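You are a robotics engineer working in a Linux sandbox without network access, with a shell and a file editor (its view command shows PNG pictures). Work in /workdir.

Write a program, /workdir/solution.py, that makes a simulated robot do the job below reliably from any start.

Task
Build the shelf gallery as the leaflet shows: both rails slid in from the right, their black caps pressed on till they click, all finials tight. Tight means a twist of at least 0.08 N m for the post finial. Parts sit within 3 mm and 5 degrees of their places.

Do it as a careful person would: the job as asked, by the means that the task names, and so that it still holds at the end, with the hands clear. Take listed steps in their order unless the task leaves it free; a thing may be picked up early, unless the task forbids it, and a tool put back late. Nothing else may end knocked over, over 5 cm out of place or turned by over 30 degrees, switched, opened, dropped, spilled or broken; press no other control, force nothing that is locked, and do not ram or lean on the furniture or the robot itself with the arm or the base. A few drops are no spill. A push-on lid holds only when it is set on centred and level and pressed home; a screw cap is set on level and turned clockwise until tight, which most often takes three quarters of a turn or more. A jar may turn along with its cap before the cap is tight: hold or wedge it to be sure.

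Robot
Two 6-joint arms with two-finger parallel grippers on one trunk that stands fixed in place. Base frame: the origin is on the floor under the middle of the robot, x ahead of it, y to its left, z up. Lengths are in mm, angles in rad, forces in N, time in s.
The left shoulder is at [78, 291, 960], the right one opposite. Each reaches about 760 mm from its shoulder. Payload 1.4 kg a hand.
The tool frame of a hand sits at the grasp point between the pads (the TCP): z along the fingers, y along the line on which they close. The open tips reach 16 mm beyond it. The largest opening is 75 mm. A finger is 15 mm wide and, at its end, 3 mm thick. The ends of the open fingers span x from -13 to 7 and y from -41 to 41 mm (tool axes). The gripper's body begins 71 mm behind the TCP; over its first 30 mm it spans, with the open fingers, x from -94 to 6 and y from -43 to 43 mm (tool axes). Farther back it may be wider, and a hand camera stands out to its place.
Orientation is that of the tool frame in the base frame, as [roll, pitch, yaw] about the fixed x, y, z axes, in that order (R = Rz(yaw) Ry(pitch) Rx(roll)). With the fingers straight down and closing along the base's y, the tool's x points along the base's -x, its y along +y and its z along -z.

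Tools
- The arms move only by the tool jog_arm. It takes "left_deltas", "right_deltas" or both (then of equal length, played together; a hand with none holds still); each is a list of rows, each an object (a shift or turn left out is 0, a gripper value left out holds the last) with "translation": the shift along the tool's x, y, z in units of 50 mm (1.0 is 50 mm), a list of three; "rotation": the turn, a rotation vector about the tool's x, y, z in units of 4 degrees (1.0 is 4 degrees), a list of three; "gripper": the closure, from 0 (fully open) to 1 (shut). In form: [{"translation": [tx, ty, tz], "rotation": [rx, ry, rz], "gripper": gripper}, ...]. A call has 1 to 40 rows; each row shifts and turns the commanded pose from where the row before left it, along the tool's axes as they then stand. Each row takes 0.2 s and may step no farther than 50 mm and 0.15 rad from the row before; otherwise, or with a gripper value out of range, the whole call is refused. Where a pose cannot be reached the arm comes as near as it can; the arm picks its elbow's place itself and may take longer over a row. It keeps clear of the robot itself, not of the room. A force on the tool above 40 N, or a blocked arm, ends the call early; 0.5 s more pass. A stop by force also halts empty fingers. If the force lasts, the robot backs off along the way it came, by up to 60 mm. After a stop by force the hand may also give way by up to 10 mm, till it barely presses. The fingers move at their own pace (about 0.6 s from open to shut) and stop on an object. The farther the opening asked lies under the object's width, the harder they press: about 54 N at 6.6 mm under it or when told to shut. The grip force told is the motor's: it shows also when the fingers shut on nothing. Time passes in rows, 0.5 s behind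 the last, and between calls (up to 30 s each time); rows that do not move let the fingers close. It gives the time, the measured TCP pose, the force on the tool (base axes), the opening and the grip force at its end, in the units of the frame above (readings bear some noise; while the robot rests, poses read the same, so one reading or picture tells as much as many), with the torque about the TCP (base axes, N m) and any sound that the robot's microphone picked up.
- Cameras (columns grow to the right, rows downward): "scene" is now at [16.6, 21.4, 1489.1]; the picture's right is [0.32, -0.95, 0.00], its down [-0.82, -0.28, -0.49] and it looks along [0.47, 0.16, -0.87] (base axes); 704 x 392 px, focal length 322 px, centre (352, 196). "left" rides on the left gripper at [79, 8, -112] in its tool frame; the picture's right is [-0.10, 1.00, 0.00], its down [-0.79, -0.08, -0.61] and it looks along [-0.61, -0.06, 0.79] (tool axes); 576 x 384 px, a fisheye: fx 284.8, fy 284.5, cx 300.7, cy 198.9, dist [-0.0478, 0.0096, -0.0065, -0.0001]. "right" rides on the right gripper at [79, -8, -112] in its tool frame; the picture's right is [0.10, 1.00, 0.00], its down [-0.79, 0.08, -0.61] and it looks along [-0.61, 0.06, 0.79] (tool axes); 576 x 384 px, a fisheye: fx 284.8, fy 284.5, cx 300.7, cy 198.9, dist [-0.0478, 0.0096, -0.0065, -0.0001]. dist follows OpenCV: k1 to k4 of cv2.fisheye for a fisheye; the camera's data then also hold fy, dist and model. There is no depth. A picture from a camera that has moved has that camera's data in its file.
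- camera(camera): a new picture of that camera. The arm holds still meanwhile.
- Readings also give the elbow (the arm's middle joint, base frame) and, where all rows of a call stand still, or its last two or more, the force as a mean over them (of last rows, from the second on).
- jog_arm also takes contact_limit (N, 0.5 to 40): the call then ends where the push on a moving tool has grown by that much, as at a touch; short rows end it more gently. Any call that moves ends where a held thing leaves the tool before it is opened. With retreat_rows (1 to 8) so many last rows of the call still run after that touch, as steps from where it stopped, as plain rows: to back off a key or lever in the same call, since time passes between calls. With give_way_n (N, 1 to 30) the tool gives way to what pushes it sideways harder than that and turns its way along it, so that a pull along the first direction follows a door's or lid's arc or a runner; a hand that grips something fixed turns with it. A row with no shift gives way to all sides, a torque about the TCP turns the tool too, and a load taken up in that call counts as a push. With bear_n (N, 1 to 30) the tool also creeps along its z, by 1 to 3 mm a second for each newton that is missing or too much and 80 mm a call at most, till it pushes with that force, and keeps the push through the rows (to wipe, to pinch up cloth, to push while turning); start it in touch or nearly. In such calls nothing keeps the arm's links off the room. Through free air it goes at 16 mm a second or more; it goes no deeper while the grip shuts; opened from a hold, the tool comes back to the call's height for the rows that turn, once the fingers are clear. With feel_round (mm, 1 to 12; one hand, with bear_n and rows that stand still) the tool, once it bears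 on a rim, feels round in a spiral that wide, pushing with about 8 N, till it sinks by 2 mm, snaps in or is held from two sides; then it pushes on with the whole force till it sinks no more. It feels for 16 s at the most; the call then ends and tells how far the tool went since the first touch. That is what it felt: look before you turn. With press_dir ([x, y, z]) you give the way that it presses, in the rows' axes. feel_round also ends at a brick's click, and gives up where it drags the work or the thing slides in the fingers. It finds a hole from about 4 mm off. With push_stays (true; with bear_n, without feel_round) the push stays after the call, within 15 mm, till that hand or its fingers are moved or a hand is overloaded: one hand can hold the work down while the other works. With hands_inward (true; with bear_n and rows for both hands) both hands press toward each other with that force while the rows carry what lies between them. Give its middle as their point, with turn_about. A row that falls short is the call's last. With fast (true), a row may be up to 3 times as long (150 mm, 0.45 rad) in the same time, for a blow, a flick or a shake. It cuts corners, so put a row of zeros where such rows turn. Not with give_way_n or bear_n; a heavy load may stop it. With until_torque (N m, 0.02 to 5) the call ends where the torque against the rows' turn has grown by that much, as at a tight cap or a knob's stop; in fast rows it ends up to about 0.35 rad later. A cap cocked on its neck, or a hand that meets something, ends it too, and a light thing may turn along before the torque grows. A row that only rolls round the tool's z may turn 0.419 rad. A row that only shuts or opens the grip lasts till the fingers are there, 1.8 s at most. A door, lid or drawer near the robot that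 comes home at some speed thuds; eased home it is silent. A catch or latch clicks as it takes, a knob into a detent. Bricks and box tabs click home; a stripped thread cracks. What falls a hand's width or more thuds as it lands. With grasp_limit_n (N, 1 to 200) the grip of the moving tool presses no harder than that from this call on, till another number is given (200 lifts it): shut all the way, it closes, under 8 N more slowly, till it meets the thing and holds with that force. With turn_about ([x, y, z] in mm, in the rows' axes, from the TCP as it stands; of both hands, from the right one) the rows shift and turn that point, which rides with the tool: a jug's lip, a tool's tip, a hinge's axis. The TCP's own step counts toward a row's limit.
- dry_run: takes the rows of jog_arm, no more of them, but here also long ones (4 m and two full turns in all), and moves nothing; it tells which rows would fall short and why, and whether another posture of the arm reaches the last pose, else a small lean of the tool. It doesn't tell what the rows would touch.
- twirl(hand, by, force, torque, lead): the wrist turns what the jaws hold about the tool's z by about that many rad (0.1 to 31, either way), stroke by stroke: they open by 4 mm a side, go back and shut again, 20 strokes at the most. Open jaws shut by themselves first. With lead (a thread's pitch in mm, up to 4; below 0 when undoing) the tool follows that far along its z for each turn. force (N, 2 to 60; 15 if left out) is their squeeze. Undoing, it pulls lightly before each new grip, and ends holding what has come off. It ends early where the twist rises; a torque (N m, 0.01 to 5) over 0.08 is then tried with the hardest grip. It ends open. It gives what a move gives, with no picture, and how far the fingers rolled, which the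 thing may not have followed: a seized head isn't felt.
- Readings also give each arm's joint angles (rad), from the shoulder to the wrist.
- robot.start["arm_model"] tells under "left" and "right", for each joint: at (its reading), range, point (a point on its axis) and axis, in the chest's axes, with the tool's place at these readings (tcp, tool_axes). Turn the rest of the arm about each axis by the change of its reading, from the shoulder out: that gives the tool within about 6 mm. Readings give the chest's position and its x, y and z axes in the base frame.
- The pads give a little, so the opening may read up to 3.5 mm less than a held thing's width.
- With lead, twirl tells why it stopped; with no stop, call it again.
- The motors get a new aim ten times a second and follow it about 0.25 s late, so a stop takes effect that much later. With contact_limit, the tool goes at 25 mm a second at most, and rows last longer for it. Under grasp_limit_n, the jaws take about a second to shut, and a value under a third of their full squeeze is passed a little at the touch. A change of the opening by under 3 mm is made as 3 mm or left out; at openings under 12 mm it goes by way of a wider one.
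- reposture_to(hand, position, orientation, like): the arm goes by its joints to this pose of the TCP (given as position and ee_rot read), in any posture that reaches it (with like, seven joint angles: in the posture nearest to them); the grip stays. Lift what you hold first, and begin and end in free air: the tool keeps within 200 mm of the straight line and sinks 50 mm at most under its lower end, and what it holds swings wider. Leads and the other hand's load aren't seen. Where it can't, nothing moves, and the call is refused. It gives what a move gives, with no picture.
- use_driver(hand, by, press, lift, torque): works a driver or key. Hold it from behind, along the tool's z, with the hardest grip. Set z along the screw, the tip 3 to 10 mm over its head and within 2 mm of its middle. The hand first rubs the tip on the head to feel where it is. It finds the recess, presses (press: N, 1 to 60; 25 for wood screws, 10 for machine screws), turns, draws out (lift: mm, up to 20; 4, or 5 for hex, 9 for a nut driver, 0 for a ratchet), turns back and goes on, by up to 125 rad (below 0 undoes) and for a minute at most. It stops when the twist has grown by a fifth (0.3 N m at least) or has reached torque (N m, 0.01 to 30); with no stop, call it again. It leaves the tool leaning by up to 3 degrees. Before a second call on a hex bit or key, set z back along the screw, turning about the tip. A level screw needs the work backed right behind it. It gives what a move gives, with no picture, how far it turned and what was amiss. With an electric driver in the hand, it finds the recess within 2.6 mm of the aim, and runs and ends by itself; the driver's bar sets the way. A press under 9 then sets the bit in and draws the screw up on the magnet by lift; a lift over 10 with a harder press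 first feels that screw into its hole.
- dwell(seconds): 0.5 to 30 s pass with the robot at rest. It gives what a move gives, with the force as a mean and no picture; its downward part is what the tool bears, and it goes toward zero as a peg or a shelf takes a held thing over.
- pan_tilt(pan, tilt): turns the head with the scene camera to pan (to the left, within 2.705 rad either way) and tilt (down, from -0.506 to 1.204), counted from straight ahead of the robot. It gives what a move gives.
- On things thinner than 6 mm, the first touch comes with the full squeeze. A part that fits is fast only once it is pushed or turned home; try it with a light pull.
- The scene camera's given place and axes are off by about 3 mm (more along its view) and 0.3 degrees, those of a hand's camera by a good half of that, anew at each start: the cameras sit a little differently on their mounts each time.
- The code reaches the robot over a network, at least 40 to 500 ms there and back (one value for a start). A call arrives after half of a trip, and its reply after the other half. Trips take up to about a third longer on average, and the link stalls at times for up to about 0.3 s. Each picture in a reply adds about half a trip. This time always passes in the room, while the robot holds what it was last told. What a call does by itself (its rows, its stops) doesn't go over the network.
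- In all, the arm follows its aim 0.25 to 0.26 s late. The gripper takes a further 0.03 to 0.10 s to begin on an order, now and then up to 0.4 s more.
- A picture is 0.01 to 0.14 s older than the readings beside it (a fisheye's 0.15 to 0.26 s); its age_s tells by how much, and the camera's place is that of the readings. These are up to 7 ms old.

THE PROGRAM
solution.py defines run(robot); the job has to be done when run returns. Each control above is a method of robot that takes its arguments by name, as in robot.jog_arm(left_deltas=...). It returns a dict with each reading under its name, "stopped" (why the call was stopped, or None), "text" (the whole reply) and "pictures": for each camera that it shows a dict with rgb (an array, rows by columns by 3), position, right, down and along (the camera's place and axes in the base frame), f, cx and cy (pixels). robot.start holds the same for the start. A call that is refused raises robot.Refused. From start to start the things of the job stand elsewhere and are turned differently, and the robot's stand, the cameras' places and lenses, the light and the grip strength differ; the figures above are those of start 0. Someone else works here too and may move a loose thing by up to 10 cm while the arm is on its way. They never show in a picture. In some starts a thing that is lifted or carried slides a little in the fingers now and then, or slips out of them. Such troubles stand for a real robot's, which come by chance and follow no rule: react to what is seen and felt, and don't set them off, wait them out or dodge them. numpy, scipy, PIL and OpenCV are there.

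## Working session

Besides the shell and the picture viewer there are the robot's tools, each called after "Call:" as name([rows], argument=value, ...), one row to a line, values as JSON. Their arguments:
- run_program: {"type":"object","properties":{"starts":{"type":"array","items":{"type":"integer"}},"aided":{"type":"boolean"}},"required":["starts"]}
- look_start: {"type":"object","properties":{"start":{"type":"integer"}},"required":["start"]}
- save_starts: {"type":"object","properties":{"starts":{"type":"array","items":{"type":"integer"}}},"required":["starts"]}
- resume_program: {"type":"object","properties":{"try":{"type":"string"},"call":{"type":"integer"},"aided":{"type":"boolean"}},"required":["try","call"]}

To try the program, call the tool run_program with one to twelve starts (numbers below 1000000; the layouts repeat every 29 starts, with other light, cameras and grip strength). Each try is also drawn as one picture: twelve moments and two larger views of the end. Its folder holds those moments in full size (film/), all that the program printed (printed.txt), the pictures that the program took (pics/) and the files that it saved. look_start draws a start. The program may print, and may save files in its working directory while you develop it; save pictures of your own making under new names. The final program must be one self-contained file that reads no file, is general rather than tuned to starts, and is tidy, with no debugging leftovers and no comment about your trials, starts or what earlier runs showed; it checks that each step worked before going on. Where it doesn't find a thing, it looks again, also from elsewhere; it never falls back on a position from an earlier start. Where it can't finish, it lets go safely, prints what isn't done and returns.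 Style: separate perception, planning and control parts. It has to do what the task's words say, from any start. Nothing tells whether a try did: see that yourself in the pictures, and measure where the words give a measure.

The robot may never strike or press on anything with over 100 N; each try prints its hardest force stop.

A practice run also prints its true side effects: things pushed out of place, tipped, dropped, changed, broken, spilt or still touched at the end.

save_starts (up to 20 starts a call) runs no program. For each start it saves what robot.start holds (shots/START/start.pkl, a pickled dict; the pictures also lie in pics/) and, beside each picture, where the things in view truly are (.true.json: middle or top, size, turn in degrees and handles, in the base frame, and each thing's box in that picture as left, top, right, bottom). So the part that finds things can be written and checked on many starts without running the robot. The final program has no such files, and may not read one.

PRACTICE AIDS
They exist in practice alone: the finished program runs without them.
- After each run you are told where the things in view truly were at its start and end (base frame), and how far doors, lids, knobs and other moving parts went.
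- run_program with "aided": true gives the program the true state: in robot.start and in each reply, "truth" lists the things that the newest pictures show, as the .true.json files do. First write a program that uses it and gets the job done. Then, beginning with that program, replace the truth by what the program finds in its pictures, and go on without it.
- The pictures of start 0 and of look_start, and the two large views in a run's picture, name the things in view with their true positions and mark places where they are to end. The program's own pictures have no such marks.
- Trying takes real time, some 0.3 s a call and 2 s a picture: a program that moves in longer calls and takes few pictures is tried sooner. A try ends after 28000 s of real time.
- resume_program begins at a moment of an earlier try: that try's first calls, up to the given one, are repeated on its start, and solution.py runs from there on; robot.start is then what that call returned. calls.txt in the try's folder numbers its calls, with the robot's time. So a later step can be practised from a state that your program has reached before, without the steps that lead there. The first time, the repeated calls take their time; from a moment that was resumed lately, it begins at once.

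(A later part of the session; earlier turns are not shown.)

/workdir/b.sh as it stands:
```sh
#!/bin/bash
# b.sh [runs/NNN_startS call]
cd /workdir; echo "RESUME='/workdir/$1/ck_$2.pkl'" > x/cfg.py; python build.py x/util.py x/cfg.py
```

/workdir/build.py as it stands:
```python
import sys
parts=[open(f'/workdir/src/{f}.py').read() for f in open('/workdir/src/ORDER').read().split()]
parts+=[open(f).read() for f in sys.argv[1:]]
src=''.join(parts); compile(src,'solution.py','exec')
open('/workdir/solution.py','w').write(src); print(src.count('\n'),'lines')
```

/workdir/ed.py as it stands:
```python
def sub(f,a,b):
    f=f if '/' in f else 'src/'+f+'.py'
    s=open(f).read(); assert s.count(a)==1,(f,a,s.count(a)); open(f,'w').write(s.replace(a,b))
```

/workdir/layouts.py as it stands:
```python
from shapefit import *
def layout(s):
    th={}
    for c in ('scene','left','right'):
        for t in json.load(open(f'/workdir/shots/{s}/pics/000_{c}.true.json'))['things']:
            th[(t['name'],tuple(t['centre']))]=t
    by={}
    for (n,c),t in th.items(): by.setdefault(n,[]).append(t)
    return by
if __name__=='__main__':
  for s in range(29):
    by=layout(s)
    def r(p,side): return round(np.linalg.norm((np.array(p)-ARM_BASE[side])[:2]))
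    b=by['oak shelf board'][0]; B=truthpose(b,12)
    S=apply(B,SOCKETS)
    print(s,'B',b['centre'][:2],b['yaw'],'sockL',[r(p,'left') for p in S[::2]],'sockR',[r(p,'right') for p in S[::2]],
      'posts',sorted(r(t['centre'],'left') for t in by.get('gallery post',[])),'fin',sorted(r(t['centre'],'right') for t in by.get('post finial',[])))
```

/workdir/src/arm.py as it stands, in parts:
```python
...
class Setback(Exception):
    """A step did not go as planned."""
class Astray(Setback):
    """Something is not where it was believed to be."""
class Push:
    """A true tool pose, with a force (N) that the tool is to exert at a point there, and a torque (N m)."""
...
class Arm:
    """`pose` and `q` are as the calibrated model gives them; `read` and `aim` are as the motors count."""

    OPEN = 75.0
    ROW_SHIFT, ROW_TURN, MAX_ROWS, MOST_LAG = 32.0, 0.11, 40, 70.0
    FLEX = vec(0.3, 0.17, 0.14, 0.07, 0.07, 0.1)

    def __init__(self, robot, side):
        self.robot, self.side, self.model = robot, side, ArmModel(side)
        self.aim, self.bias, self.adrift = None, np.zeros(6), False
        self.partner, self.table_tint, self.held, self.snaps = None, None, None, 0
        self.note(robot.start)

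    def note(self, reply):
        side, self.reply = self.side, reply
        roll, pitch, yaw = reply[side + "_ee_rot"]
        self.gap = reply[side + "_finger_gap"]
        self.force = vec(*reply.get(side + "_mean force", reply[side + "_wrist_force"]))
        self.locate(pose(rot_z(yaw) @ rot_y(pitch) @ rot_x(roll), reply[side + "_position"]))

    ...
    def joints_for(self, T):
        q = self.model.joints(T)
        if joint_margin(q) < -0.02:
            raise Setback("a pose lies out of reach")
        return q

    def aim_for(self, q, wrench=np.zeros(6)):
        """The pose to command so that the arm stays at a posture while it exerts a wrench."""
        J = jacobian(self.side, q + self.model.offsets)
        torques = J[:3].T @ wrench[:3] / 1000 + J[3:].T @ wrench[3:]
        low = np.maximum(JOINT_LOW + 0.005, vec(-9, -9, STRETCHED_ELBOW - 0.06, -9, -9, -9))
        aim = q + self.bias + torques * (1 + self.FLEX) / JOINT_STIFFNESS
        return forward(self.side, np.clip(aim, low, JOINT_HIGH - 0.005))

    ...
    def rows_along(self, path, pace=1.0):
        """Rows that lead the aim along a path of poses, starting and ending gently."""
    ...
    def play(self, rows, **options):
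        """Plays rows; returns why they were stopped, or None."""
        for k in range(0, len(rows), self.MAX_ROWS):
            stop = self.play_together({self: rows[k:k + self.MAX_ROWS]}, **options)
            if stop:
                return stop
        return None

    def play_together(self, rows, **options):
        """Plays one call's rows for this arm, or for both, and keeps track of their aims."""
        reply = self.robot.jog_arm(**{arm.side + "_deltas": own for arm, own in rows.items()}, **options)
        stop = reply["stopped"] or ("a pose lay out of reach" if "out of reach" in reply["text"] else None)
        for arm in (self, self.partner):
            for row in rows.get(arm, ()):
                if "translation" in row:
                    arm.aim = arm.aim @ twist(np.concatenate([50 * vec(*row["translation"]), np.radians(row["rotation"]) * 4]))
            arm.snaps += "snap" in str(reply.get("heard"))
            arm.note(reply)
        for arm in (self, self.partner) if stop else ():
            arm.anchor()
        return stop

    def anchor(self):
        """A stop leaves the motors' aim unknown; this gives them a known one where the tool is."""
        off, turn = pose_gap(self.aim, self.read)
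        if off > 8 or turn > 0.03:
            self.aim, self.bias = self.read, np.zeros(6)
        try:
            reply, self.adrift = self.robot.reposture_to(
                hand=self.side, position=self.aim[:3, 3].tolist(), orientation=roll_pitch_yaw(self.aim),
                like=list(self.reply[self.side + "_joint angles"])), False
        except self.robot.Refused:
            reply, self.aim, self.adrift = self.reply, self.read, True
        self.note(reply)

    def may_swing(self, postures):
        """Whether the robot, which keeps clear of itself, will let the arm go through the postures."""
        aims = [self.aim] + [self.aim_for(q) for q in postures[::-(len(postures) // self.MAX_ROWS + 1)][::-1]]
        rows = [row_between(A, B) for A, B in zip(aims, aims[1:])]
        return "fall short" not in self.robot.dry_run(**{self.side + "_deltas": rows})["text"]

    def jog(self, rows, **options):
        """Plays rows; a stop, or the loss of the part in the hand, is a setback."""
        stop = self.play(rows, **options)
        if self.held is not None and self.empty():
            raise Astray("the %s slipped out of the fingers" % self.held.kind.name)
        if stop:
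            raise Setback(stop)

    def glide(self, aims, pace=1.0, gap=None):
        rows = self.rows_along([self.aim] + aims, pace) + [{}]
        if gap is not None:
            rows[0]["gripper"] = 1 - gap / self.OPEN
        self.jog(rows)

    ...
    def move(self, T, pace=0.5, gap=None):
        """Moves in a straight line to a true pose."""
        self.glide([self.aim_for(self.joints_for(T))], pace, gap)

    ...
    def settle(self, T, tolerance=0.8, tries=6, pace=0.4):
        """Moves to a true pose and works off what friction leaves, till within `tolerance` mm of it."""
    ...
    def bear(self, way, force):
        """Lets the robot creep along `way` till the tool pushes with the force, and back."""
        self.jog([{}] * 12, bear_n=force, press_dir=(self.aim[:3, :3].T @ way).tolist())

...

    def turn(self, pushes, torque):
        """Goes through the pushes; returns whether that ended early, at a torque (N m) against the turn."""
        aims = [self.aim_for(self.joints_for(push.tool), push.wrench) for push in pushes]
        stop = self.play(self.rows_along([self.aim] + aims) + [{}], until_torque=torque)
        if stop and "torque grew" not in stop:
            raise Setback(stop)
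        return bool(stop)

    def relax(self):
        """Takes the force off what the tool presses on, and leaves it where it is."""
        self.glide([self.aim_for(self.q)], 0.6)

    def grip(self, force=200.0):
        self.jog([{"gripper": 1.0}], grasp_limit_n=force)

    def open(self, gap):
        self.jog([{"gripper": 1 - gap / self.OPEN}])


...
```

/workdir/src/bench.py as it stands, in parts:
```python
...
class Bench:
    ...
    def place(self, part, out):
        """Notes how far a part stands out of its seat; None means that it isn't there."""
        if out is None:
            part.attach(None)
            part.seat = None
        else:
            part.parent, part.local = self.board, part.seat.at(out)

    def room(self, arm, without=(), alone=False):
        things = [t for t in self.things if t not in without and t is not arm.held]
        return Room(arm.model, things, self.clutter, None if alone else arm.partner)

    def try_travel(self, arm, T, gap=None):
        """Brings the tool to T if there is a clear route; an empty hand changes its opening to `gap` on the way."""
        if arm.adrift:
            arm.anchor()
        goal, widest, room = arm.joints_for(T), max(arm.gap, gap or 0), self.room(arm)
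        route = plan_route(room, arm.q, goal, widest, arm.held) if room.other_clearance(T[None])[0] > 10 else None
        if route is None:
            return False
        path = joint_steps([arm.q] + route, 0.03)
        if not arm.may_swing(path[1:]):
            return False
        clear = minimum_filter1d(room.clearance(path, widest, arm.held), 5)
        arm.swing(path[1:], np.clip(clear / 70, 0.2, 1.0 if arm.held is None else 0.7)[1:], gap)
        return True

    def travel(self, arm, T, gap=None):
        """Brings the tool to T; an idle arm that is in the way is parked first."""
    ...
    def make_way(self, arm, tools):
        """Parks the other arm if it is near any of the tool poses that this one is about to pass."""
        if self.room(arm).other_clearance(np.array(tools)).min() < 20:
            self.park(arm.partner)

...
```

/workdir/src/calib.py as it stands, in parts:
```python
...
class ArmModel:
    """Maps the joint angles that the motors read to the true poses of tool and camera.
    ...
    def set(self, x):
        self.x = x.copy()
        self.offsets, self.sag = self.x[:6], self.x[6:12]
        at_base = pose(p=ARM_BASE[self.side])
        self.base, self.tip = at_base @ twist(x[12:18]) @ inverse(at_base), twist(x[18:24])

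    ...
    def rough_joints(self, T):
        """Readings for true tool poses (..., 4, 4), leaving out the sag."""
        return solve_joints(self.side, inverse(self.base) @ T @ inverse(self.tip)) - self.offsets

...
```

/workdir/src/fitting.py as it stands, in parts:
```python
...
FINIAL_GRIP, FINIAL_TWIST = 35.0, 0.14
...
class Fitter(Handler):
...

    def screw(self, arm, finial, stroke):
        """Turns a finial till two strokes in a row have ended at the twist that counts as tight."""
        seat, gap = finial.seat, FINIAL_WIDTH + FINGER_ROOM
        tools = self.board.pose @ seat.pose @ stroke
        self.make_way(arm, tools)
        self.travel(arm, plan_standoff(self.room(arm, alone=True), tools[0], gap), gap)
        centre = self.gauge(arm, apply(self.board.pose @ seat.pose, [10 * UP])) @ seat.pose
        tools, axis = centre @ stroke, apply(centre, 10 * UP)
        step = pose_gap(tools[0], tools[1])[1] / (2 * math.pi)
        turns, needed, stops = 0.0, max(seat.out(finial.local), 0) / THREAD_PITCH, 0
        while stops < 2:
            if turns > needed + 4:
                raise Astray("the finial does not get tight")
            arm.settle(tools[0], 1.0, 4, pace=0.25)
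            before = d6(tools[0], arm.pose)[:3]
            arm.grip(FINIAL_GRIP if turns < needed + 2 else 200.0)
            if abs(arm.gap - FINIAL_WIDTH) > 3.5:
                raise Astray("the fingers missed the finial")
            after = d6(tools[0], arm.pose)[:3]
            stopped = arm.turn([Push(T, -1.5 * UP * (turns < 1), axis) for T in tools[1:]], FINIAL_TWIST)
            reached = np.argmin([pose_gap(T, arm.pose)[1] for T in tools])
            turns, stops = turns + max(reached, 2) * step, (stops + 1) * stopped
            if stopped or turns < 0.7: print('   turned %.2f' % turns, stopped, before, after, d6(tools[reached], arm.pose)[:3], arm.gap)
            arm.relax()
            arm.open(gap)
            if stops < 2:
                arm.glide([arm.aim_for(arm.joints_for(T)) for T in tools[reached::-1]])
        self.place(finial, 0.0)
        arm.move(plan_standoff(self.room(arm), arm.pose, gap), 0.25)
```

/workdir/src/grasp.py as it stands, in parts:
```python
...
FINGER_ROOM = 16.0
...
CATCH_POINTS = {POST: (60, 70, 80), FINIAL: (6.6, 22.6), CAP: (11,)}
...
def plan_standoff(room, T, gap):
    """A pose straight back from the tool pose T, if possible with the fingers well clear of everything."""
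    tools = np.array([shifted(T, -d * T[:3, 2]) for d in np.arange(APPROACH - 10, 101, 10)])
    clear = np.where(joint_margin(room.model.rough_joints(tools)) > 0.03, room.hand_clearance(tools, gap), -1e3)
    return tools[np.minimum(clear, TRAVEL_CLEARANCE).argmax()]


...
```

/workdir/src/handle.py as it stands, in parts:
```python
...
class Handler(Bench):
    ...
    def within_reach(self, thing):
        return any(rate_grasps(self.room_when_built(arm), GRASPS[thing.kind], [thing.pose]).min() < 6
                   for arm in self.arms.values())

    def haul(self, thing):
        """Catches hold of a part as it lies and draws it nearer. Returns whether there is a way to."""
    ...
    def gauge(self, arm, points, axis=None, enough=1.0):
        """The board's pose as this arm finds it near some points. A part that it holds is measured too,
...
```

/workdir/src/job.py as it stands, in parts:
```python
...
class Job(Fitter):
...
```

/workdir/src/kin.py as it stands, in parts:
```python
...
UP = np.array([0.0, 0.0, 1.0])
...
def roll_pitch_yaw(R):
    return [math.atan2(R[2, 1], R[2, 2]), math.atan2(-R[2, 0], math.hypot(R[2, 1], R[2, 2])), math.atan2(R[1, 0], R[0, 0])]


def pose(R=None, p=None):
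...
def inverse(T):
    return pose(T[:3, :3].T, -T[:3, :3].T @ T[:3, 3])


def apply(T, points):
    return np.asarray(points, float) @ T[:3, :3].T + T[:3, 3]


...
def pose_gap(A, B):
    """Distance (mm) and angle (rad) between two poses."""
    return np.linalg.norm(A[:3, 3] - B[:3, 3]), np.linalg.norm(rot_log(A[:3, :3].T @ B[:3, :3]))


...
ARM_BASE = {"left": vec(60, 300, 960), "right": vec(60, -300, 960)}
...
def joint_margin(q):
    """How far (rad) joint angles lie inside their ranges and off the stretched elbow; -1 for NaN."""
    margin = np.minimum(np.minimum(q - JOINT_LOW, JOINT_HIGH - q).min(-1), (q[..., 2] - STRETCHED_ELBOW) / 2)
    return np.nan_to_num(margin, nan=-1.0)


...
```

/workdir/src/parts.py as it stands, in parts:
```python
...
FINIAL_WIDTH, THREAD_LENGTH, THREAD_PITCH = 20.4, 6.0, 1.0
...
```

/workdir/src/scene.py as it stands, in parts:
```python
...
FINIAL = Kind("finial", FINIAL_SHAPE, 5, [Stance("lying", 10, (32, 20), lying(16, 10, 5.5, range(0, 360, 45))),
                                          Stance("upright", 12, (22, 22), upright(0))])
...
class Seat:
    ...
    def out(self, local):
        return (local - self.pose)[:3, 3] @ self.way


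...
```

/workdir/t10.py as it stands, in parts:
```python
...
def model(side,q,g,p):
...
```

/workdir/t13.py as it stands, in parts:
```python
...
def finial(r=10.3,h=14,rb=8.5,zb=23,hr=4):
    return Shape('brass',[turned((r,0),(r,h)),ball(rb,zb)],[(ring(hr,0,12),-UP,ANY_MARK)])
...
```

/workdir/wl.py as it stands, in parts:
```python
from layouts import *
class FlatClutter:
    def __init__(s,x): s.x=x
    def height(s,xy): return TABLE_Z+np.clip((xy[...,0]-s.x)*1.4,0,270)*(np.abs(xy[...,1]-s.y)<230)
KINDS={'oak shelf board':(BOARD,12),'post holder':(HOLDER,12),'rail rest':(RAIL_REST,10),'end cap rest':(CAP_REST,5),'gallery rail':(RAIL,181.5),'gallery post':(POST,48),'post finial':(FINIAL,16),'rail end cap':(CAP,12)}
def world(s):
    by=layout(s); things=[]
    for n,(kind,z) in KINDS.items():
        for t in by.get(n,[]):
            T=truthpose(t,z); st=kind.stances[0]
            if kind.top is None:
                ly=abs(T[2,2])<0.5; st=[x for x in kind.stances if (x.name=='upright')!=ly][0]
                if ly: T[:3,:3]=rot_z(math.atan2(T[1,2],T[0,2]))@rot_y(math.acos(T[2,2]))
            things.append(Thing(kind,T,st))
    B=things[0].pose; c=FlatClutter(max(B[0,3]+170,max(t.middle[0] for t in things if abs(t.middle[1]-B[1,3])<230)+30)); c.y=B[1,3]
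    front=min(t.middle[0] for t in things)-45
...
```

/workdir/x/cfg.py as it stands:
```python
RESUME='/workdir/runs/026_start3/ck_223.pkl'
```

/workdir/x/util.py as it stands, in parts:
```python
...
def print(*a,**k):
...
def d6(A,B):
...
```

```bash
cd /workdir && python - <<'EOF'
from ed import sub
K,R,A,G,B,H,F,J=['/workdir/src/%s.py'%n for n in 'kin room arm grasp bench handle fitting job'.split()]
sub(A,'32.0, 0.11, 40, 70.0','32.0, 0.11, 40, 100.0')
s=open(A).read(); a=s.index('        for arm in (self, self.partner) if stop else ():'); b=s.index('    def may_swing')
open(A,'w').write(s[:a]+'''        for arm in (self, self.partner) if stop else ():
            arm.anchor()
        return stop

    def anchor(self, leeway=8.0):
        """Rows only shift the motors' aim, and a stop or a creep changes it untold. This sets it outright:
        to what it is believed to be if the tool is within `leeway` mm of that, else to where the tool is."""
        off, turn = pose_gap(self.aim, self.read)
        if max(off, 250 * turn) > leeway:
            self.aim, self.bias = self.read, np.zeros(6)
        self.adrift = True
        with contextlib.suppress(self.robot.Refused):
            self.note(self.robot.reposture_to(hand=self.side, position=self.aim[:3, 3].tolist(), orientation=roll_pitch_yaw(self.aim),
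                                              like=list(self.reply[self.side + "_joint angles"])))
            self.adrift = False

'''+s[b:])
sub(A,'''        self.jog([{}] * 12, bear_n''','''        self.adrift = True
        self.jog([{}] * 12, bear_n''')
sub(A,'''till the tool pushes with the force, and back."""''','''till the tool pushes with the force."""''')
sub(A,'''        self.glide([self.aim_for(self.q)], 0.6)
''','''        if self.adrift:
            self.anchor(0.0)
        self.glide([self.aim_for(self.q)], 0.6)
''')
sub(B,'''[1:], gap)
        return True''','''[1:], gap)
        arm.anchor(30.0)
        return True''')
s=open(A).read(); a=s.index('    def turn(self'); b=s.index('    def relax(')
open(A,'w').write(s[:a]+'''    def turn(self, pushes, **limit):
        """Goes through the pushes; returns whether that ended early, at a limit of the torque against the turn."""
        aims = [self.aim_for(self.joints_for(push.tool), push.wrench) for push in pushes]
        stop = self.play(self.rows_along([self.aim] + aims) + [{}], **limit)
        if stop and "torque grew" not in stop:
            raise Setback(stop)
        return bool(stop)

'''+s[b:])
s=open(F).read(); a=s.index('    def screw(self')
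open(F,'w').write(s[:a]+'''    def screw(self, arm, finial, stroke):
        """Turns a finial down its thread, and on till two strokes in a row end at once at the twist that counts as tight.

        The grip is so light that the fingers slip before the thread comes to harm."""
        seat, gap = finial.seat, FINIAL_WIDTH + FINGER_ROOM
        tools = self.board.pose @ seat.pose @ stroke
        self.make_way(arm, tools)
        self.travel(arm, plan_standoff(self.room(arm, alone=True), tools[0], gap), gap)
        centre = self.gauge(arm, apply(self.board.pose @ seat.pose, [10 * UP])) @ seat.pose
        tools, axis = centre @ stroke, apply(centre, 10 * UP)
        step = pose_gap(tools[0], tools[1])[1] / (2 * math.pi)
        turns, needed, stops = 0.0, max(seat.out(finial.local), 0) / THREAD_PITCH + 0.1, 0
        while stops < 2:
            if turns > needed + 4:
                raise Astray("the finial does not get tight")
            off = arm.settle(tools[0], 1.0, 4, pace=0.25)
            before = d6(tools[0], arm.pose)[:3]
            arm.grip(FINIAL_GRIP if turns < needed + 2 else 200.0)
            if abs(arm.gap - FINIAL_WIDTH) > 3.5:
                raise Astray("the fingers missed the finial")
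            after = d6(tools[0], arm.pose)[:3]
            pushes = [Push(T, -1.5 * UP * (turns < 1), axis) for T in tools[1:]]
            if turns < needed - step:
                stopped = arm.turn(pushes[:math.ceil((needed - turns) / step)])
            else:
                stopped = arm.turn(pushes, until_torque=FINIAL_TWIST)
            reached = np.argmin([pose_gap(T, arm.pose)[1] for T in tools])
            turns, stops = turns + max(reached, 1) * step, (stops + 1) * (stopped and reached <= 4)
            if turns > needed - step or turns < 0.5 or off > 3: print('   turned %.2f' % turns, stopped, before, after, d6(tools[reached], arm.pose)[:3], arm.gap, arm.reply[arm.side + '_torque'])
            self.place(finial, max(needed - turns, 0) * THREAD_PITCH)
            arm.relax()
            arm.open(gap)
            if stops < 2:
                arm.glide([arm.aim_for(arm.joints_for(T)) for T in tools[reached::-1]])
        arm.move(plan_standoff(self.room(arm), arm.pose, gap), 0.25)
''')
EOF
cat > t35.py <<'EOF'
from wl import *
import sys,time
np.set_printoptions(precision=0,suppress=True,linewidth=220)
class FA:
    def __init__(s,side): s.side=side; s.model=ArmModel(side); s.model.set(np.zeros(24)); s.held=None
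for s in map(int,sys.argv[1:]):
    b=Job.__new__(Job); b.arms={k:FA(k) for k in ARM_BASE}; b.things,b.clutter,b.area=world(s); b.board=b.things[0]
    b.take=lambda t,arm,g,*a: print('   catch',arm.side,'lean %.0f'%math.degrees(math.acos(-(t.pose@g)[2,2])),'pt in tool',apply(inverse(g),[[0,0,6.6],[0,0,22.6]] if t.kind is FINIAL else [0,0,70]).ravel(),'margin %.2f'%joint_margin(arm.model.rough_joints(t.pose@g)))
    b.set_down=lambda arm,T,st,c: print('   to',T[c.argmin()][:3,3],c.min(),np.isfinite(c).sum())
    for t in b.things:
        if t.kind in CATCH_POINTS and not b.within_reach(t):
            t0=time.time(); print(s,t.kind.name,t.middle); 
            if not b.haul(t): print('   NO WAY')
EOF
head -12 shapefit.py | cut -c1-150; python t35.py $(seq 0 28)
```

```text
from dev import *
from scipy.optimize import least_squares
from scipy.spatial import cKDTree
def prep(raw,side,gap=75):
    P=Picture(raw); Mi=inverse(CAMERA_MOUNT[side])
    m=paint(np.zeros(P.blocked.shape,'u1'),P.lens,[(s,Mi@T) for s,T in gripper_bodies(side,gap)])
    P.blocked=np.maximum(P.blocked,cv2.dilate(m,np.ones((13,13)))); return P
def campose(raw,side,P,B):
    Mi=inverse(CAMERA_MOUNT[side]); T=reported_camera_pose(raw)@Mi
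    f=Fit([Sighting(P,BOARD,lambda x:Mi@inverse(T@twist(x))@B)],[15,15,15,.1,.1,.1],reaches=(30,20,10,5,3,2.5))
    return T@twist(f.x)@CAMERA_MOUNT[side],f
def shapefit(make,g0,views,iters=4,sig=None,reach=3,anchors=None):
0 finial [ 686. -158.  740.]
   catch right lean 46 pt in tool [-0. -2.  8. 11.  5. -1.] margin 0.24
   to [ 504. -422.  742.] -1.3438136808663406 152
2 finial [619. -62. 740.]
   catch right lean 42 pt in tool [ 9. -3.  3. -0.  5. 13.] margin 0.27
   to [ 476. -456.  742.] -2.720280842689043 205
4 finial [689. -80. 740.]
   catch right lean 54 pt in tool [ 0.  6.  8.  6. -8.  2.] margin 0.25
   to [ 497. -418.  742.] -1.3313299458017638 255
5 finial [ 722. -226.  740.]
   catch right lean 54 pt in tool [ 7.  2.  0. -0. -4. 13.] margin 0.26
   to [ 473. -441.  742.] -2.104223285313754 247
6 finial [ 652. -156.  740.]
   catch right lean 54 pt in tool [ 0. -1. 13. -5. 10. 23.] margin 0.07
   to [ 489. -448.  742.] -3.0665993813812302 218
8 finial [ 713. -135.  740.]
   catch right lean 54 pt in tool [ 0.  2.  8. 10. -4. -3.] margin 0.22
   to [ 504. -425.  742.] -1.350158961690425 277
12 finial [ 693. -103.  740.]
   catch right lean 52 pt in tool [-11.  -3.  19.  -0.   2.   8.] margin 0.29
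   to [ 517. -223.  742.] -0.01768751339460284 274
13 finial [ 768. -297.  740.]
   catch right lean 54 pt in tool [-0.  7. 10.  3. -9. 10.] margin 0.05
   to [ 490. -442.  742.] -2.3185690312609237 225
18 finial [630. -83. 740.]
   catch right lean 40 pt in tool [11.  0.  2. -0. -1. 13.] margin 0.26
   to [ 478. -162.  742.] -2.7714457248125983 211
20 finial [ 718. -252.  740.]
   catch right lean 54 pt in tool [ 2.  7.  7. -0. -8. 13.] margin 0.22
   to [ 489. -443.  742.] -2.1667182845758326 241
23 post [813. 432. 778.]
   catch left lean 78 pt in tool [10.  0. 10.] margin 0.04
   to [563. 264. 730.] -0.6917377819323733 89
26 finial [633.  19. 740.]
   catch left lean 44 pt in tool [-0.  0.  8. 12. -4. -1.] margin 0.24
   to [427. 482. 742.] 0.4206623134997449 109
```

```bash
cd /workdir && wc -l src/*.py && ./b.sh && ls runs | tail -8
```

```text
   237 src/arm.py
   174 src/bench.py
   142 src/calib.py
    36 src/cam.py
   207 src/edges.py
   258 src/fitting.py
   235 src/grasp.py
   170 src/handle.py
   108 src/job.py
   189 src/kin.py
    85 src/parts.py
   224 src/room.py
   359 src/scene.py
   144 src/solid.py
  2568 total
2688 lines
027_start27
028_start27
029_start27
030_start27
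031_start27
032_start27
033_start27
034_start3
```

Call:
run_program(starts=[3,13,23,20], aided=true)

```text
start 3: the program ran to its end; ended at 4523 s after 2387 calls; force stops 0; side effects: none; picture: runs/035_start3/film.png
truly, at the start (base frame, mm): oak shelf board middle [509.0, 91.0, 742.0], turned 108.0 degrees; gallery post middle [470.0, 643.0, 778.0], turned 118.0 degrees; gallery post middle [674.0, 308.0, 778.0], turned -33.0 degrees; gallery post middle [589.0, 554.0, 778.0], turned -81.0 degrees; gallery post middle [530.0, 552.0, 778.0], turned -156.0 degrees; gallery post middle [659.0, 465.0, 778.0], turned -26.0 degrees; gallery rail middle [267.0, 30.0, 750.0], turned -172.0 degrees; gallery rail middle [316.0, 37.0, 750.0], turned -172.0 degrees; post finial middle [360.0, -185.0, 740.0], turned -54.0 degrees; post finial middle [348.0, -278.0, 740.0], turned -41.0 degrees; post finial middle [370.0, -336.0, 740.0], turned 174.0 degrees; post finial middle [463.0, -264.0, 740.0], turned 178.0 degrees; post finial middle [439.0, -304.0, 740.0], turned -10.0 degrees; rail end cap middle [270.0, 354.0, 746.0], turned -160.0 degrees; rail end cap middle [317.0, 372.0, 746.0], turned -160.0 degrees; post holder middle [450.0, 455.0, 742.0], turned -90.0 degrees
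truly, at the end (base frame, mm): oak shelf board middle [509.0, 91.0, 742.0], turned 107.0 degrees; gallery post middle [576.0, 28.0, 785.0], turned 107.0 degrees; gallery post middle [528.0, 180.0, 785.0], turned -75.0 degrees; gallery post middle [552.0, 104.0, 785.0], turned -76.0 degrees; gallery post middle [600.0, -48.0, 785.0], turned 107.0 degrees; gallery post middle [504.0, 257.0, 785.0], turned -74.0 degrees; gallery rail middle [554.0, 100.0, 775.0], turned 17.0 degrees; gallery rail middle [553.0, 101.0, 807.0], turned 17.0 degrees; post finial middle [600.0, -48.0, 840.0], turned -171.0 degrees; post finial middle [576.0, 28.0, 840.0], turned 165.0 degrees; post finial middle [504.0, 257.0, 840.0], turned 14.0 degrees; post finial middle [528.0, 180.0, 840.0], turned -151.0 degrees; post finial middle [552.0, 104.0, 840.0], turned 162.0 degrees; rail end cap middle [606.0, -69.0, 807.0], turned 18.0 degrees; rail end cap middle [607.0, -70.0, 775.0], turned 17.0 degrees; end cap rest middle [300.0, 364.0, 735.0], turned -70.0 degrees
[2387] Not done: lower rail, upper rail

start 13: the program ran to its end; ended at 3593 s after 1625 calls; force stops 0; side effects: none; picture: runs/035_start13/film.png
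truly, at the start (base frame, mm): oak shelf board middle [566.0, 155.0, 742.0], turned -91.0 degrees; gallery post middle [561.0, 391.0, 778.0], turned -138.0 degrees; gallery post middle [378.0, 481.0, 778.0], turned -99.0 degrees; gallery post middle [382.0, 273.0, 778.0], turned 94.0 degrees; gallery post middle [456.0, 245.0, 778.0], turned -112.0 degrees; gallery post middle [692.0, 243.0, 778.0], turned -36.0 degrees; gallery rail middle [343.0, 46.0, 750.0], turned -180.0 degrees; gallery rail middle [393.0, 47.0, 750.0], turned -180.0 degrees; post finial middle [683.0, -116.0, 740.0], turned 176.0 degrees; post finial middle [424.0, -212.0, 740.0], turned 57.0 degrees; post finial middle [520.0, -366.0, 740.0], turned 129.0 degrees; post finial middle [684.0, -179.0, 740.0], turned -23.0 degrees; post finial middle [768.0, -297.0, 740.0], turned -98.0 degrees; rail end cap middle [399.0, 335.0, 746.0], turned -170.0 degrees; rail end cap middle [448.0, 344.0, 746.0], turned -170.0 degrees; rail rest middle [368.0, 43.0, 740.0], turned -90.0 degrees
truly, at the end (base frame, mm): oak shelf board middle [566.0, 156.0, 742.0], turned -91.0 degrees; gallery post middle [519.0, -3.0, 785.0], turned -91.0 degrees; gallery post middle [520.0, 76.0, 785.0], turned -94.0 degrees; gallery post middle [522.0, 237.0, 785.0], turned -91.0 degrees; gallery post middle [521.0, 157.0, 785.0], turned 87.0 degrees; gallery post middle [523.0, 317.0, 785.0], turned -92.0 degrees; gallery rail middle [521.0, 162.0, 807.0], turned 179.0 degrees; gallery rail middle [521.0, 162.0, 775.0], turned 179.0 degrees; post finial middle [521.0, 157.0, 840.0], turned -160.0 degrees; post finial middle [519.0, -3.0, 840.0], turned 147.0 degrees; post finial middle [522.0, 237.0, 840.0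], turned -117.0 degrees; post finial middle [523.0, 317.0, 840.0], turned 173.0 degrees; post finial middle [520.0, 76.0, 840.0], turned -168.0 degrees; rail end cap middle [523.0, 341.0, 807.0], turned 179.0 degrees; rail end cap middle [524.0, 341.0, 775.0], turned 179.0 degrees; end cap rest middle [420.0, 338.0, 735.0], turned -80.0 degrees
[1625] The shelf gallery is built.

start 23: the program ran to its end; ended at 3706 s after 2054 calls; force stops 0; side effects: none; picture: runs/035_start23/film.png
truly, at the start (base frame, mm): oak shelf board middle [663.0, 77.0, 742.0], turned -106.0 degrees; gallery post middle [556.0, 334.0, 784.0], turned -133.0 degrees; gallery post middle [813.0, 432.0, 778.0], turned 46.0 degrees; gallery post middle [439.0, 289.0, 778.0], turned 1.0 degrees; gallery post middle [576.0, 545.0, 778.0], turned 38.0 degrees; gallery post middle [477.0, 431.0, 778.0], turned -82.0 degrees; gallery rail middle [426.0, 33.0, 750.0], turned 166.0 degrees; gallery rail middle [474.0, 21.0, 750.0], turned 166.0 degrees; post finial middle [450.0, -222.0, 740.0], turned 44.0 degrees; post finial middle [522.0, -204.0, 740.0], turned -84.0 degrees; post finial middle [501.0, -286.0, 740.0], turned -71.0 degrees; post finial middle [570.0, -270.0, 740.0], turned 7.0 degrees; post finial middle [581.0, -359.0, 740.0], turned -63.0 degrees; rail end cap middle [400.0, 347.0, 746.0], turned -154.0 degrees; rail end cap middle [445.0, 369.0, 746.0], turned -154.0 degrees; rail rest middle [450.0, 23.0, 740.0], turned -104.0 degrees
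truly, at the end (base frame, mm): oak shelf board middle [664.0, 78.0, 742.0], turned -106.0 degrees; gallery post middle [577.0, -63.0, 785.0], turned 74.0 degrees; gallery post middle [620.0, 90.0, 785.0], turned 71.0 degrees; gallery post middle [642.0, 167.0, 785.0], turned 72.0 degrees; gallery post middle [599.0, 13.0, 785.0], turned -109.0 degrees; gallery post middle [664.0, 244.0, 785.0], turned -108.0 degrees; gallery rail middle [622.0, 96.0, 807.0], turned 164.0 degrees; gallery rail middle [622.0, 95.0, 775.0], turned 164.0 degrees; post finial middle [664.0, 244.0, 840.0], turned -179.0 degrees; post finial middle [620.0, 90.0, 840.0], turned -179.0 degrees; post finial middle [642.0, 167.0, 840.0], turned -143.0 degrees; post finial middle [599.0, 13.0, 840.0], turned 156.0 degrees; post finial middle [577.0, -63.0, 840.0], turned -170.0 degrees; end cap rest middle [422.0, 358.0, 735.0], turned -64.0 degrees; post holder middle [594.0, 403.0, 742.0], turned -102.0 degrees
[2054] The shelf gallery is built.

start 20: the program ran to its end; ended at 3878 s after 1654 calls; force stops 0; side effects: none; picture: runs/035_start20/film.png
truly, at the start (base frame, mm): oak shelf board middle [552.0, 139.0, 742.0], turned -88.0 degrees; gallery post middle [466.0, 606.0, 740.0], turned 139.0 degrees; gallery post middle [306.0, 254.0, 778.0], turned -78.0 degrees; gallery post middle [417.0, 496.0, 740.0], turned 98.0 degrees; gallery post middle [428.0, 331.0, 778.0], turned 165.0 degrees; gallery post middle [675.0, 343.0, 778.0], turned 74.0 degrees; gallery rail middle [329.0, 29.0, 750.0], turned 175.0 degrees; gallery rail middle [378.0, 25.0, 750.0], turned 175.0 degrees; post finial middle [490.0, -133.0, 740.0], turned 115.0 degrees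; post finial middle [539.0, -180.0, 740.0], turned 63.0 degrees; post finial middle [513.0, -327.0, 740.0], turned 134.0 degrees; post finial middle [646.0, -165.0, 740.0], turned -11.0 degrees; post finial middle [718.0, -252.0, 740.0], turned -98.0 degrees; rail end cap middle [359.0, 440.0, 746.0], turned -179.0 degrees; rail end cap middle [409.0, 441.0, 746.0], turned -179.0 degrees; rail rest middle [354.0, 24.0, 740.0], turned -95.0 degrees
truly, at the end (base frame, mm): oak shelf board middle [552.0, 139.0, 742.0], turned -88.0 degrees; gallery post middle [504.0, 217.0, 785.0], turned 89.0 degrees; gallery post middle [510.0, 57.0, 785.0], turned -91.0 degrees; gallery post middle [501.0, 297.0, 785.0], turned 90.0 degrees; gallery post middle [514.0, -22.0, 785.0], turned 92.0 degrees; gallery post middle [507.0, 137.0, 785.0], turned 89.0 degrees; gallery rail middle [507.0, 143.0, 807.0], turned -178.0 degrees; gallery rail middle [507.0, 143.0, 775.0], turned -178.0 degrees; post finial middle [510.0, 57.0, 840.0], turned 154.0 degrees; post finial middle [507.0, 137.0, 840.0], turned -140.0 degrees; post finial middle [504.0, 217.0, 840.0], turned -131.0 degrees; post finial middle [501.0, 297.0, 840.0], turned -178.0 degrees; post finial middle [514.0, -22.0, 840.0], turned -154.0 degrees; rail end cap middle [501.0, 321.0, 775.0], turned -178.0 degrees; rail end cap middle [500.0, 321.0, 807.0], turned -178.0 degrees; end cap rest middle [384.0, 440.0, 735.0], turned -89.0 degrees
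[1654] The shelf gallery is built.
```

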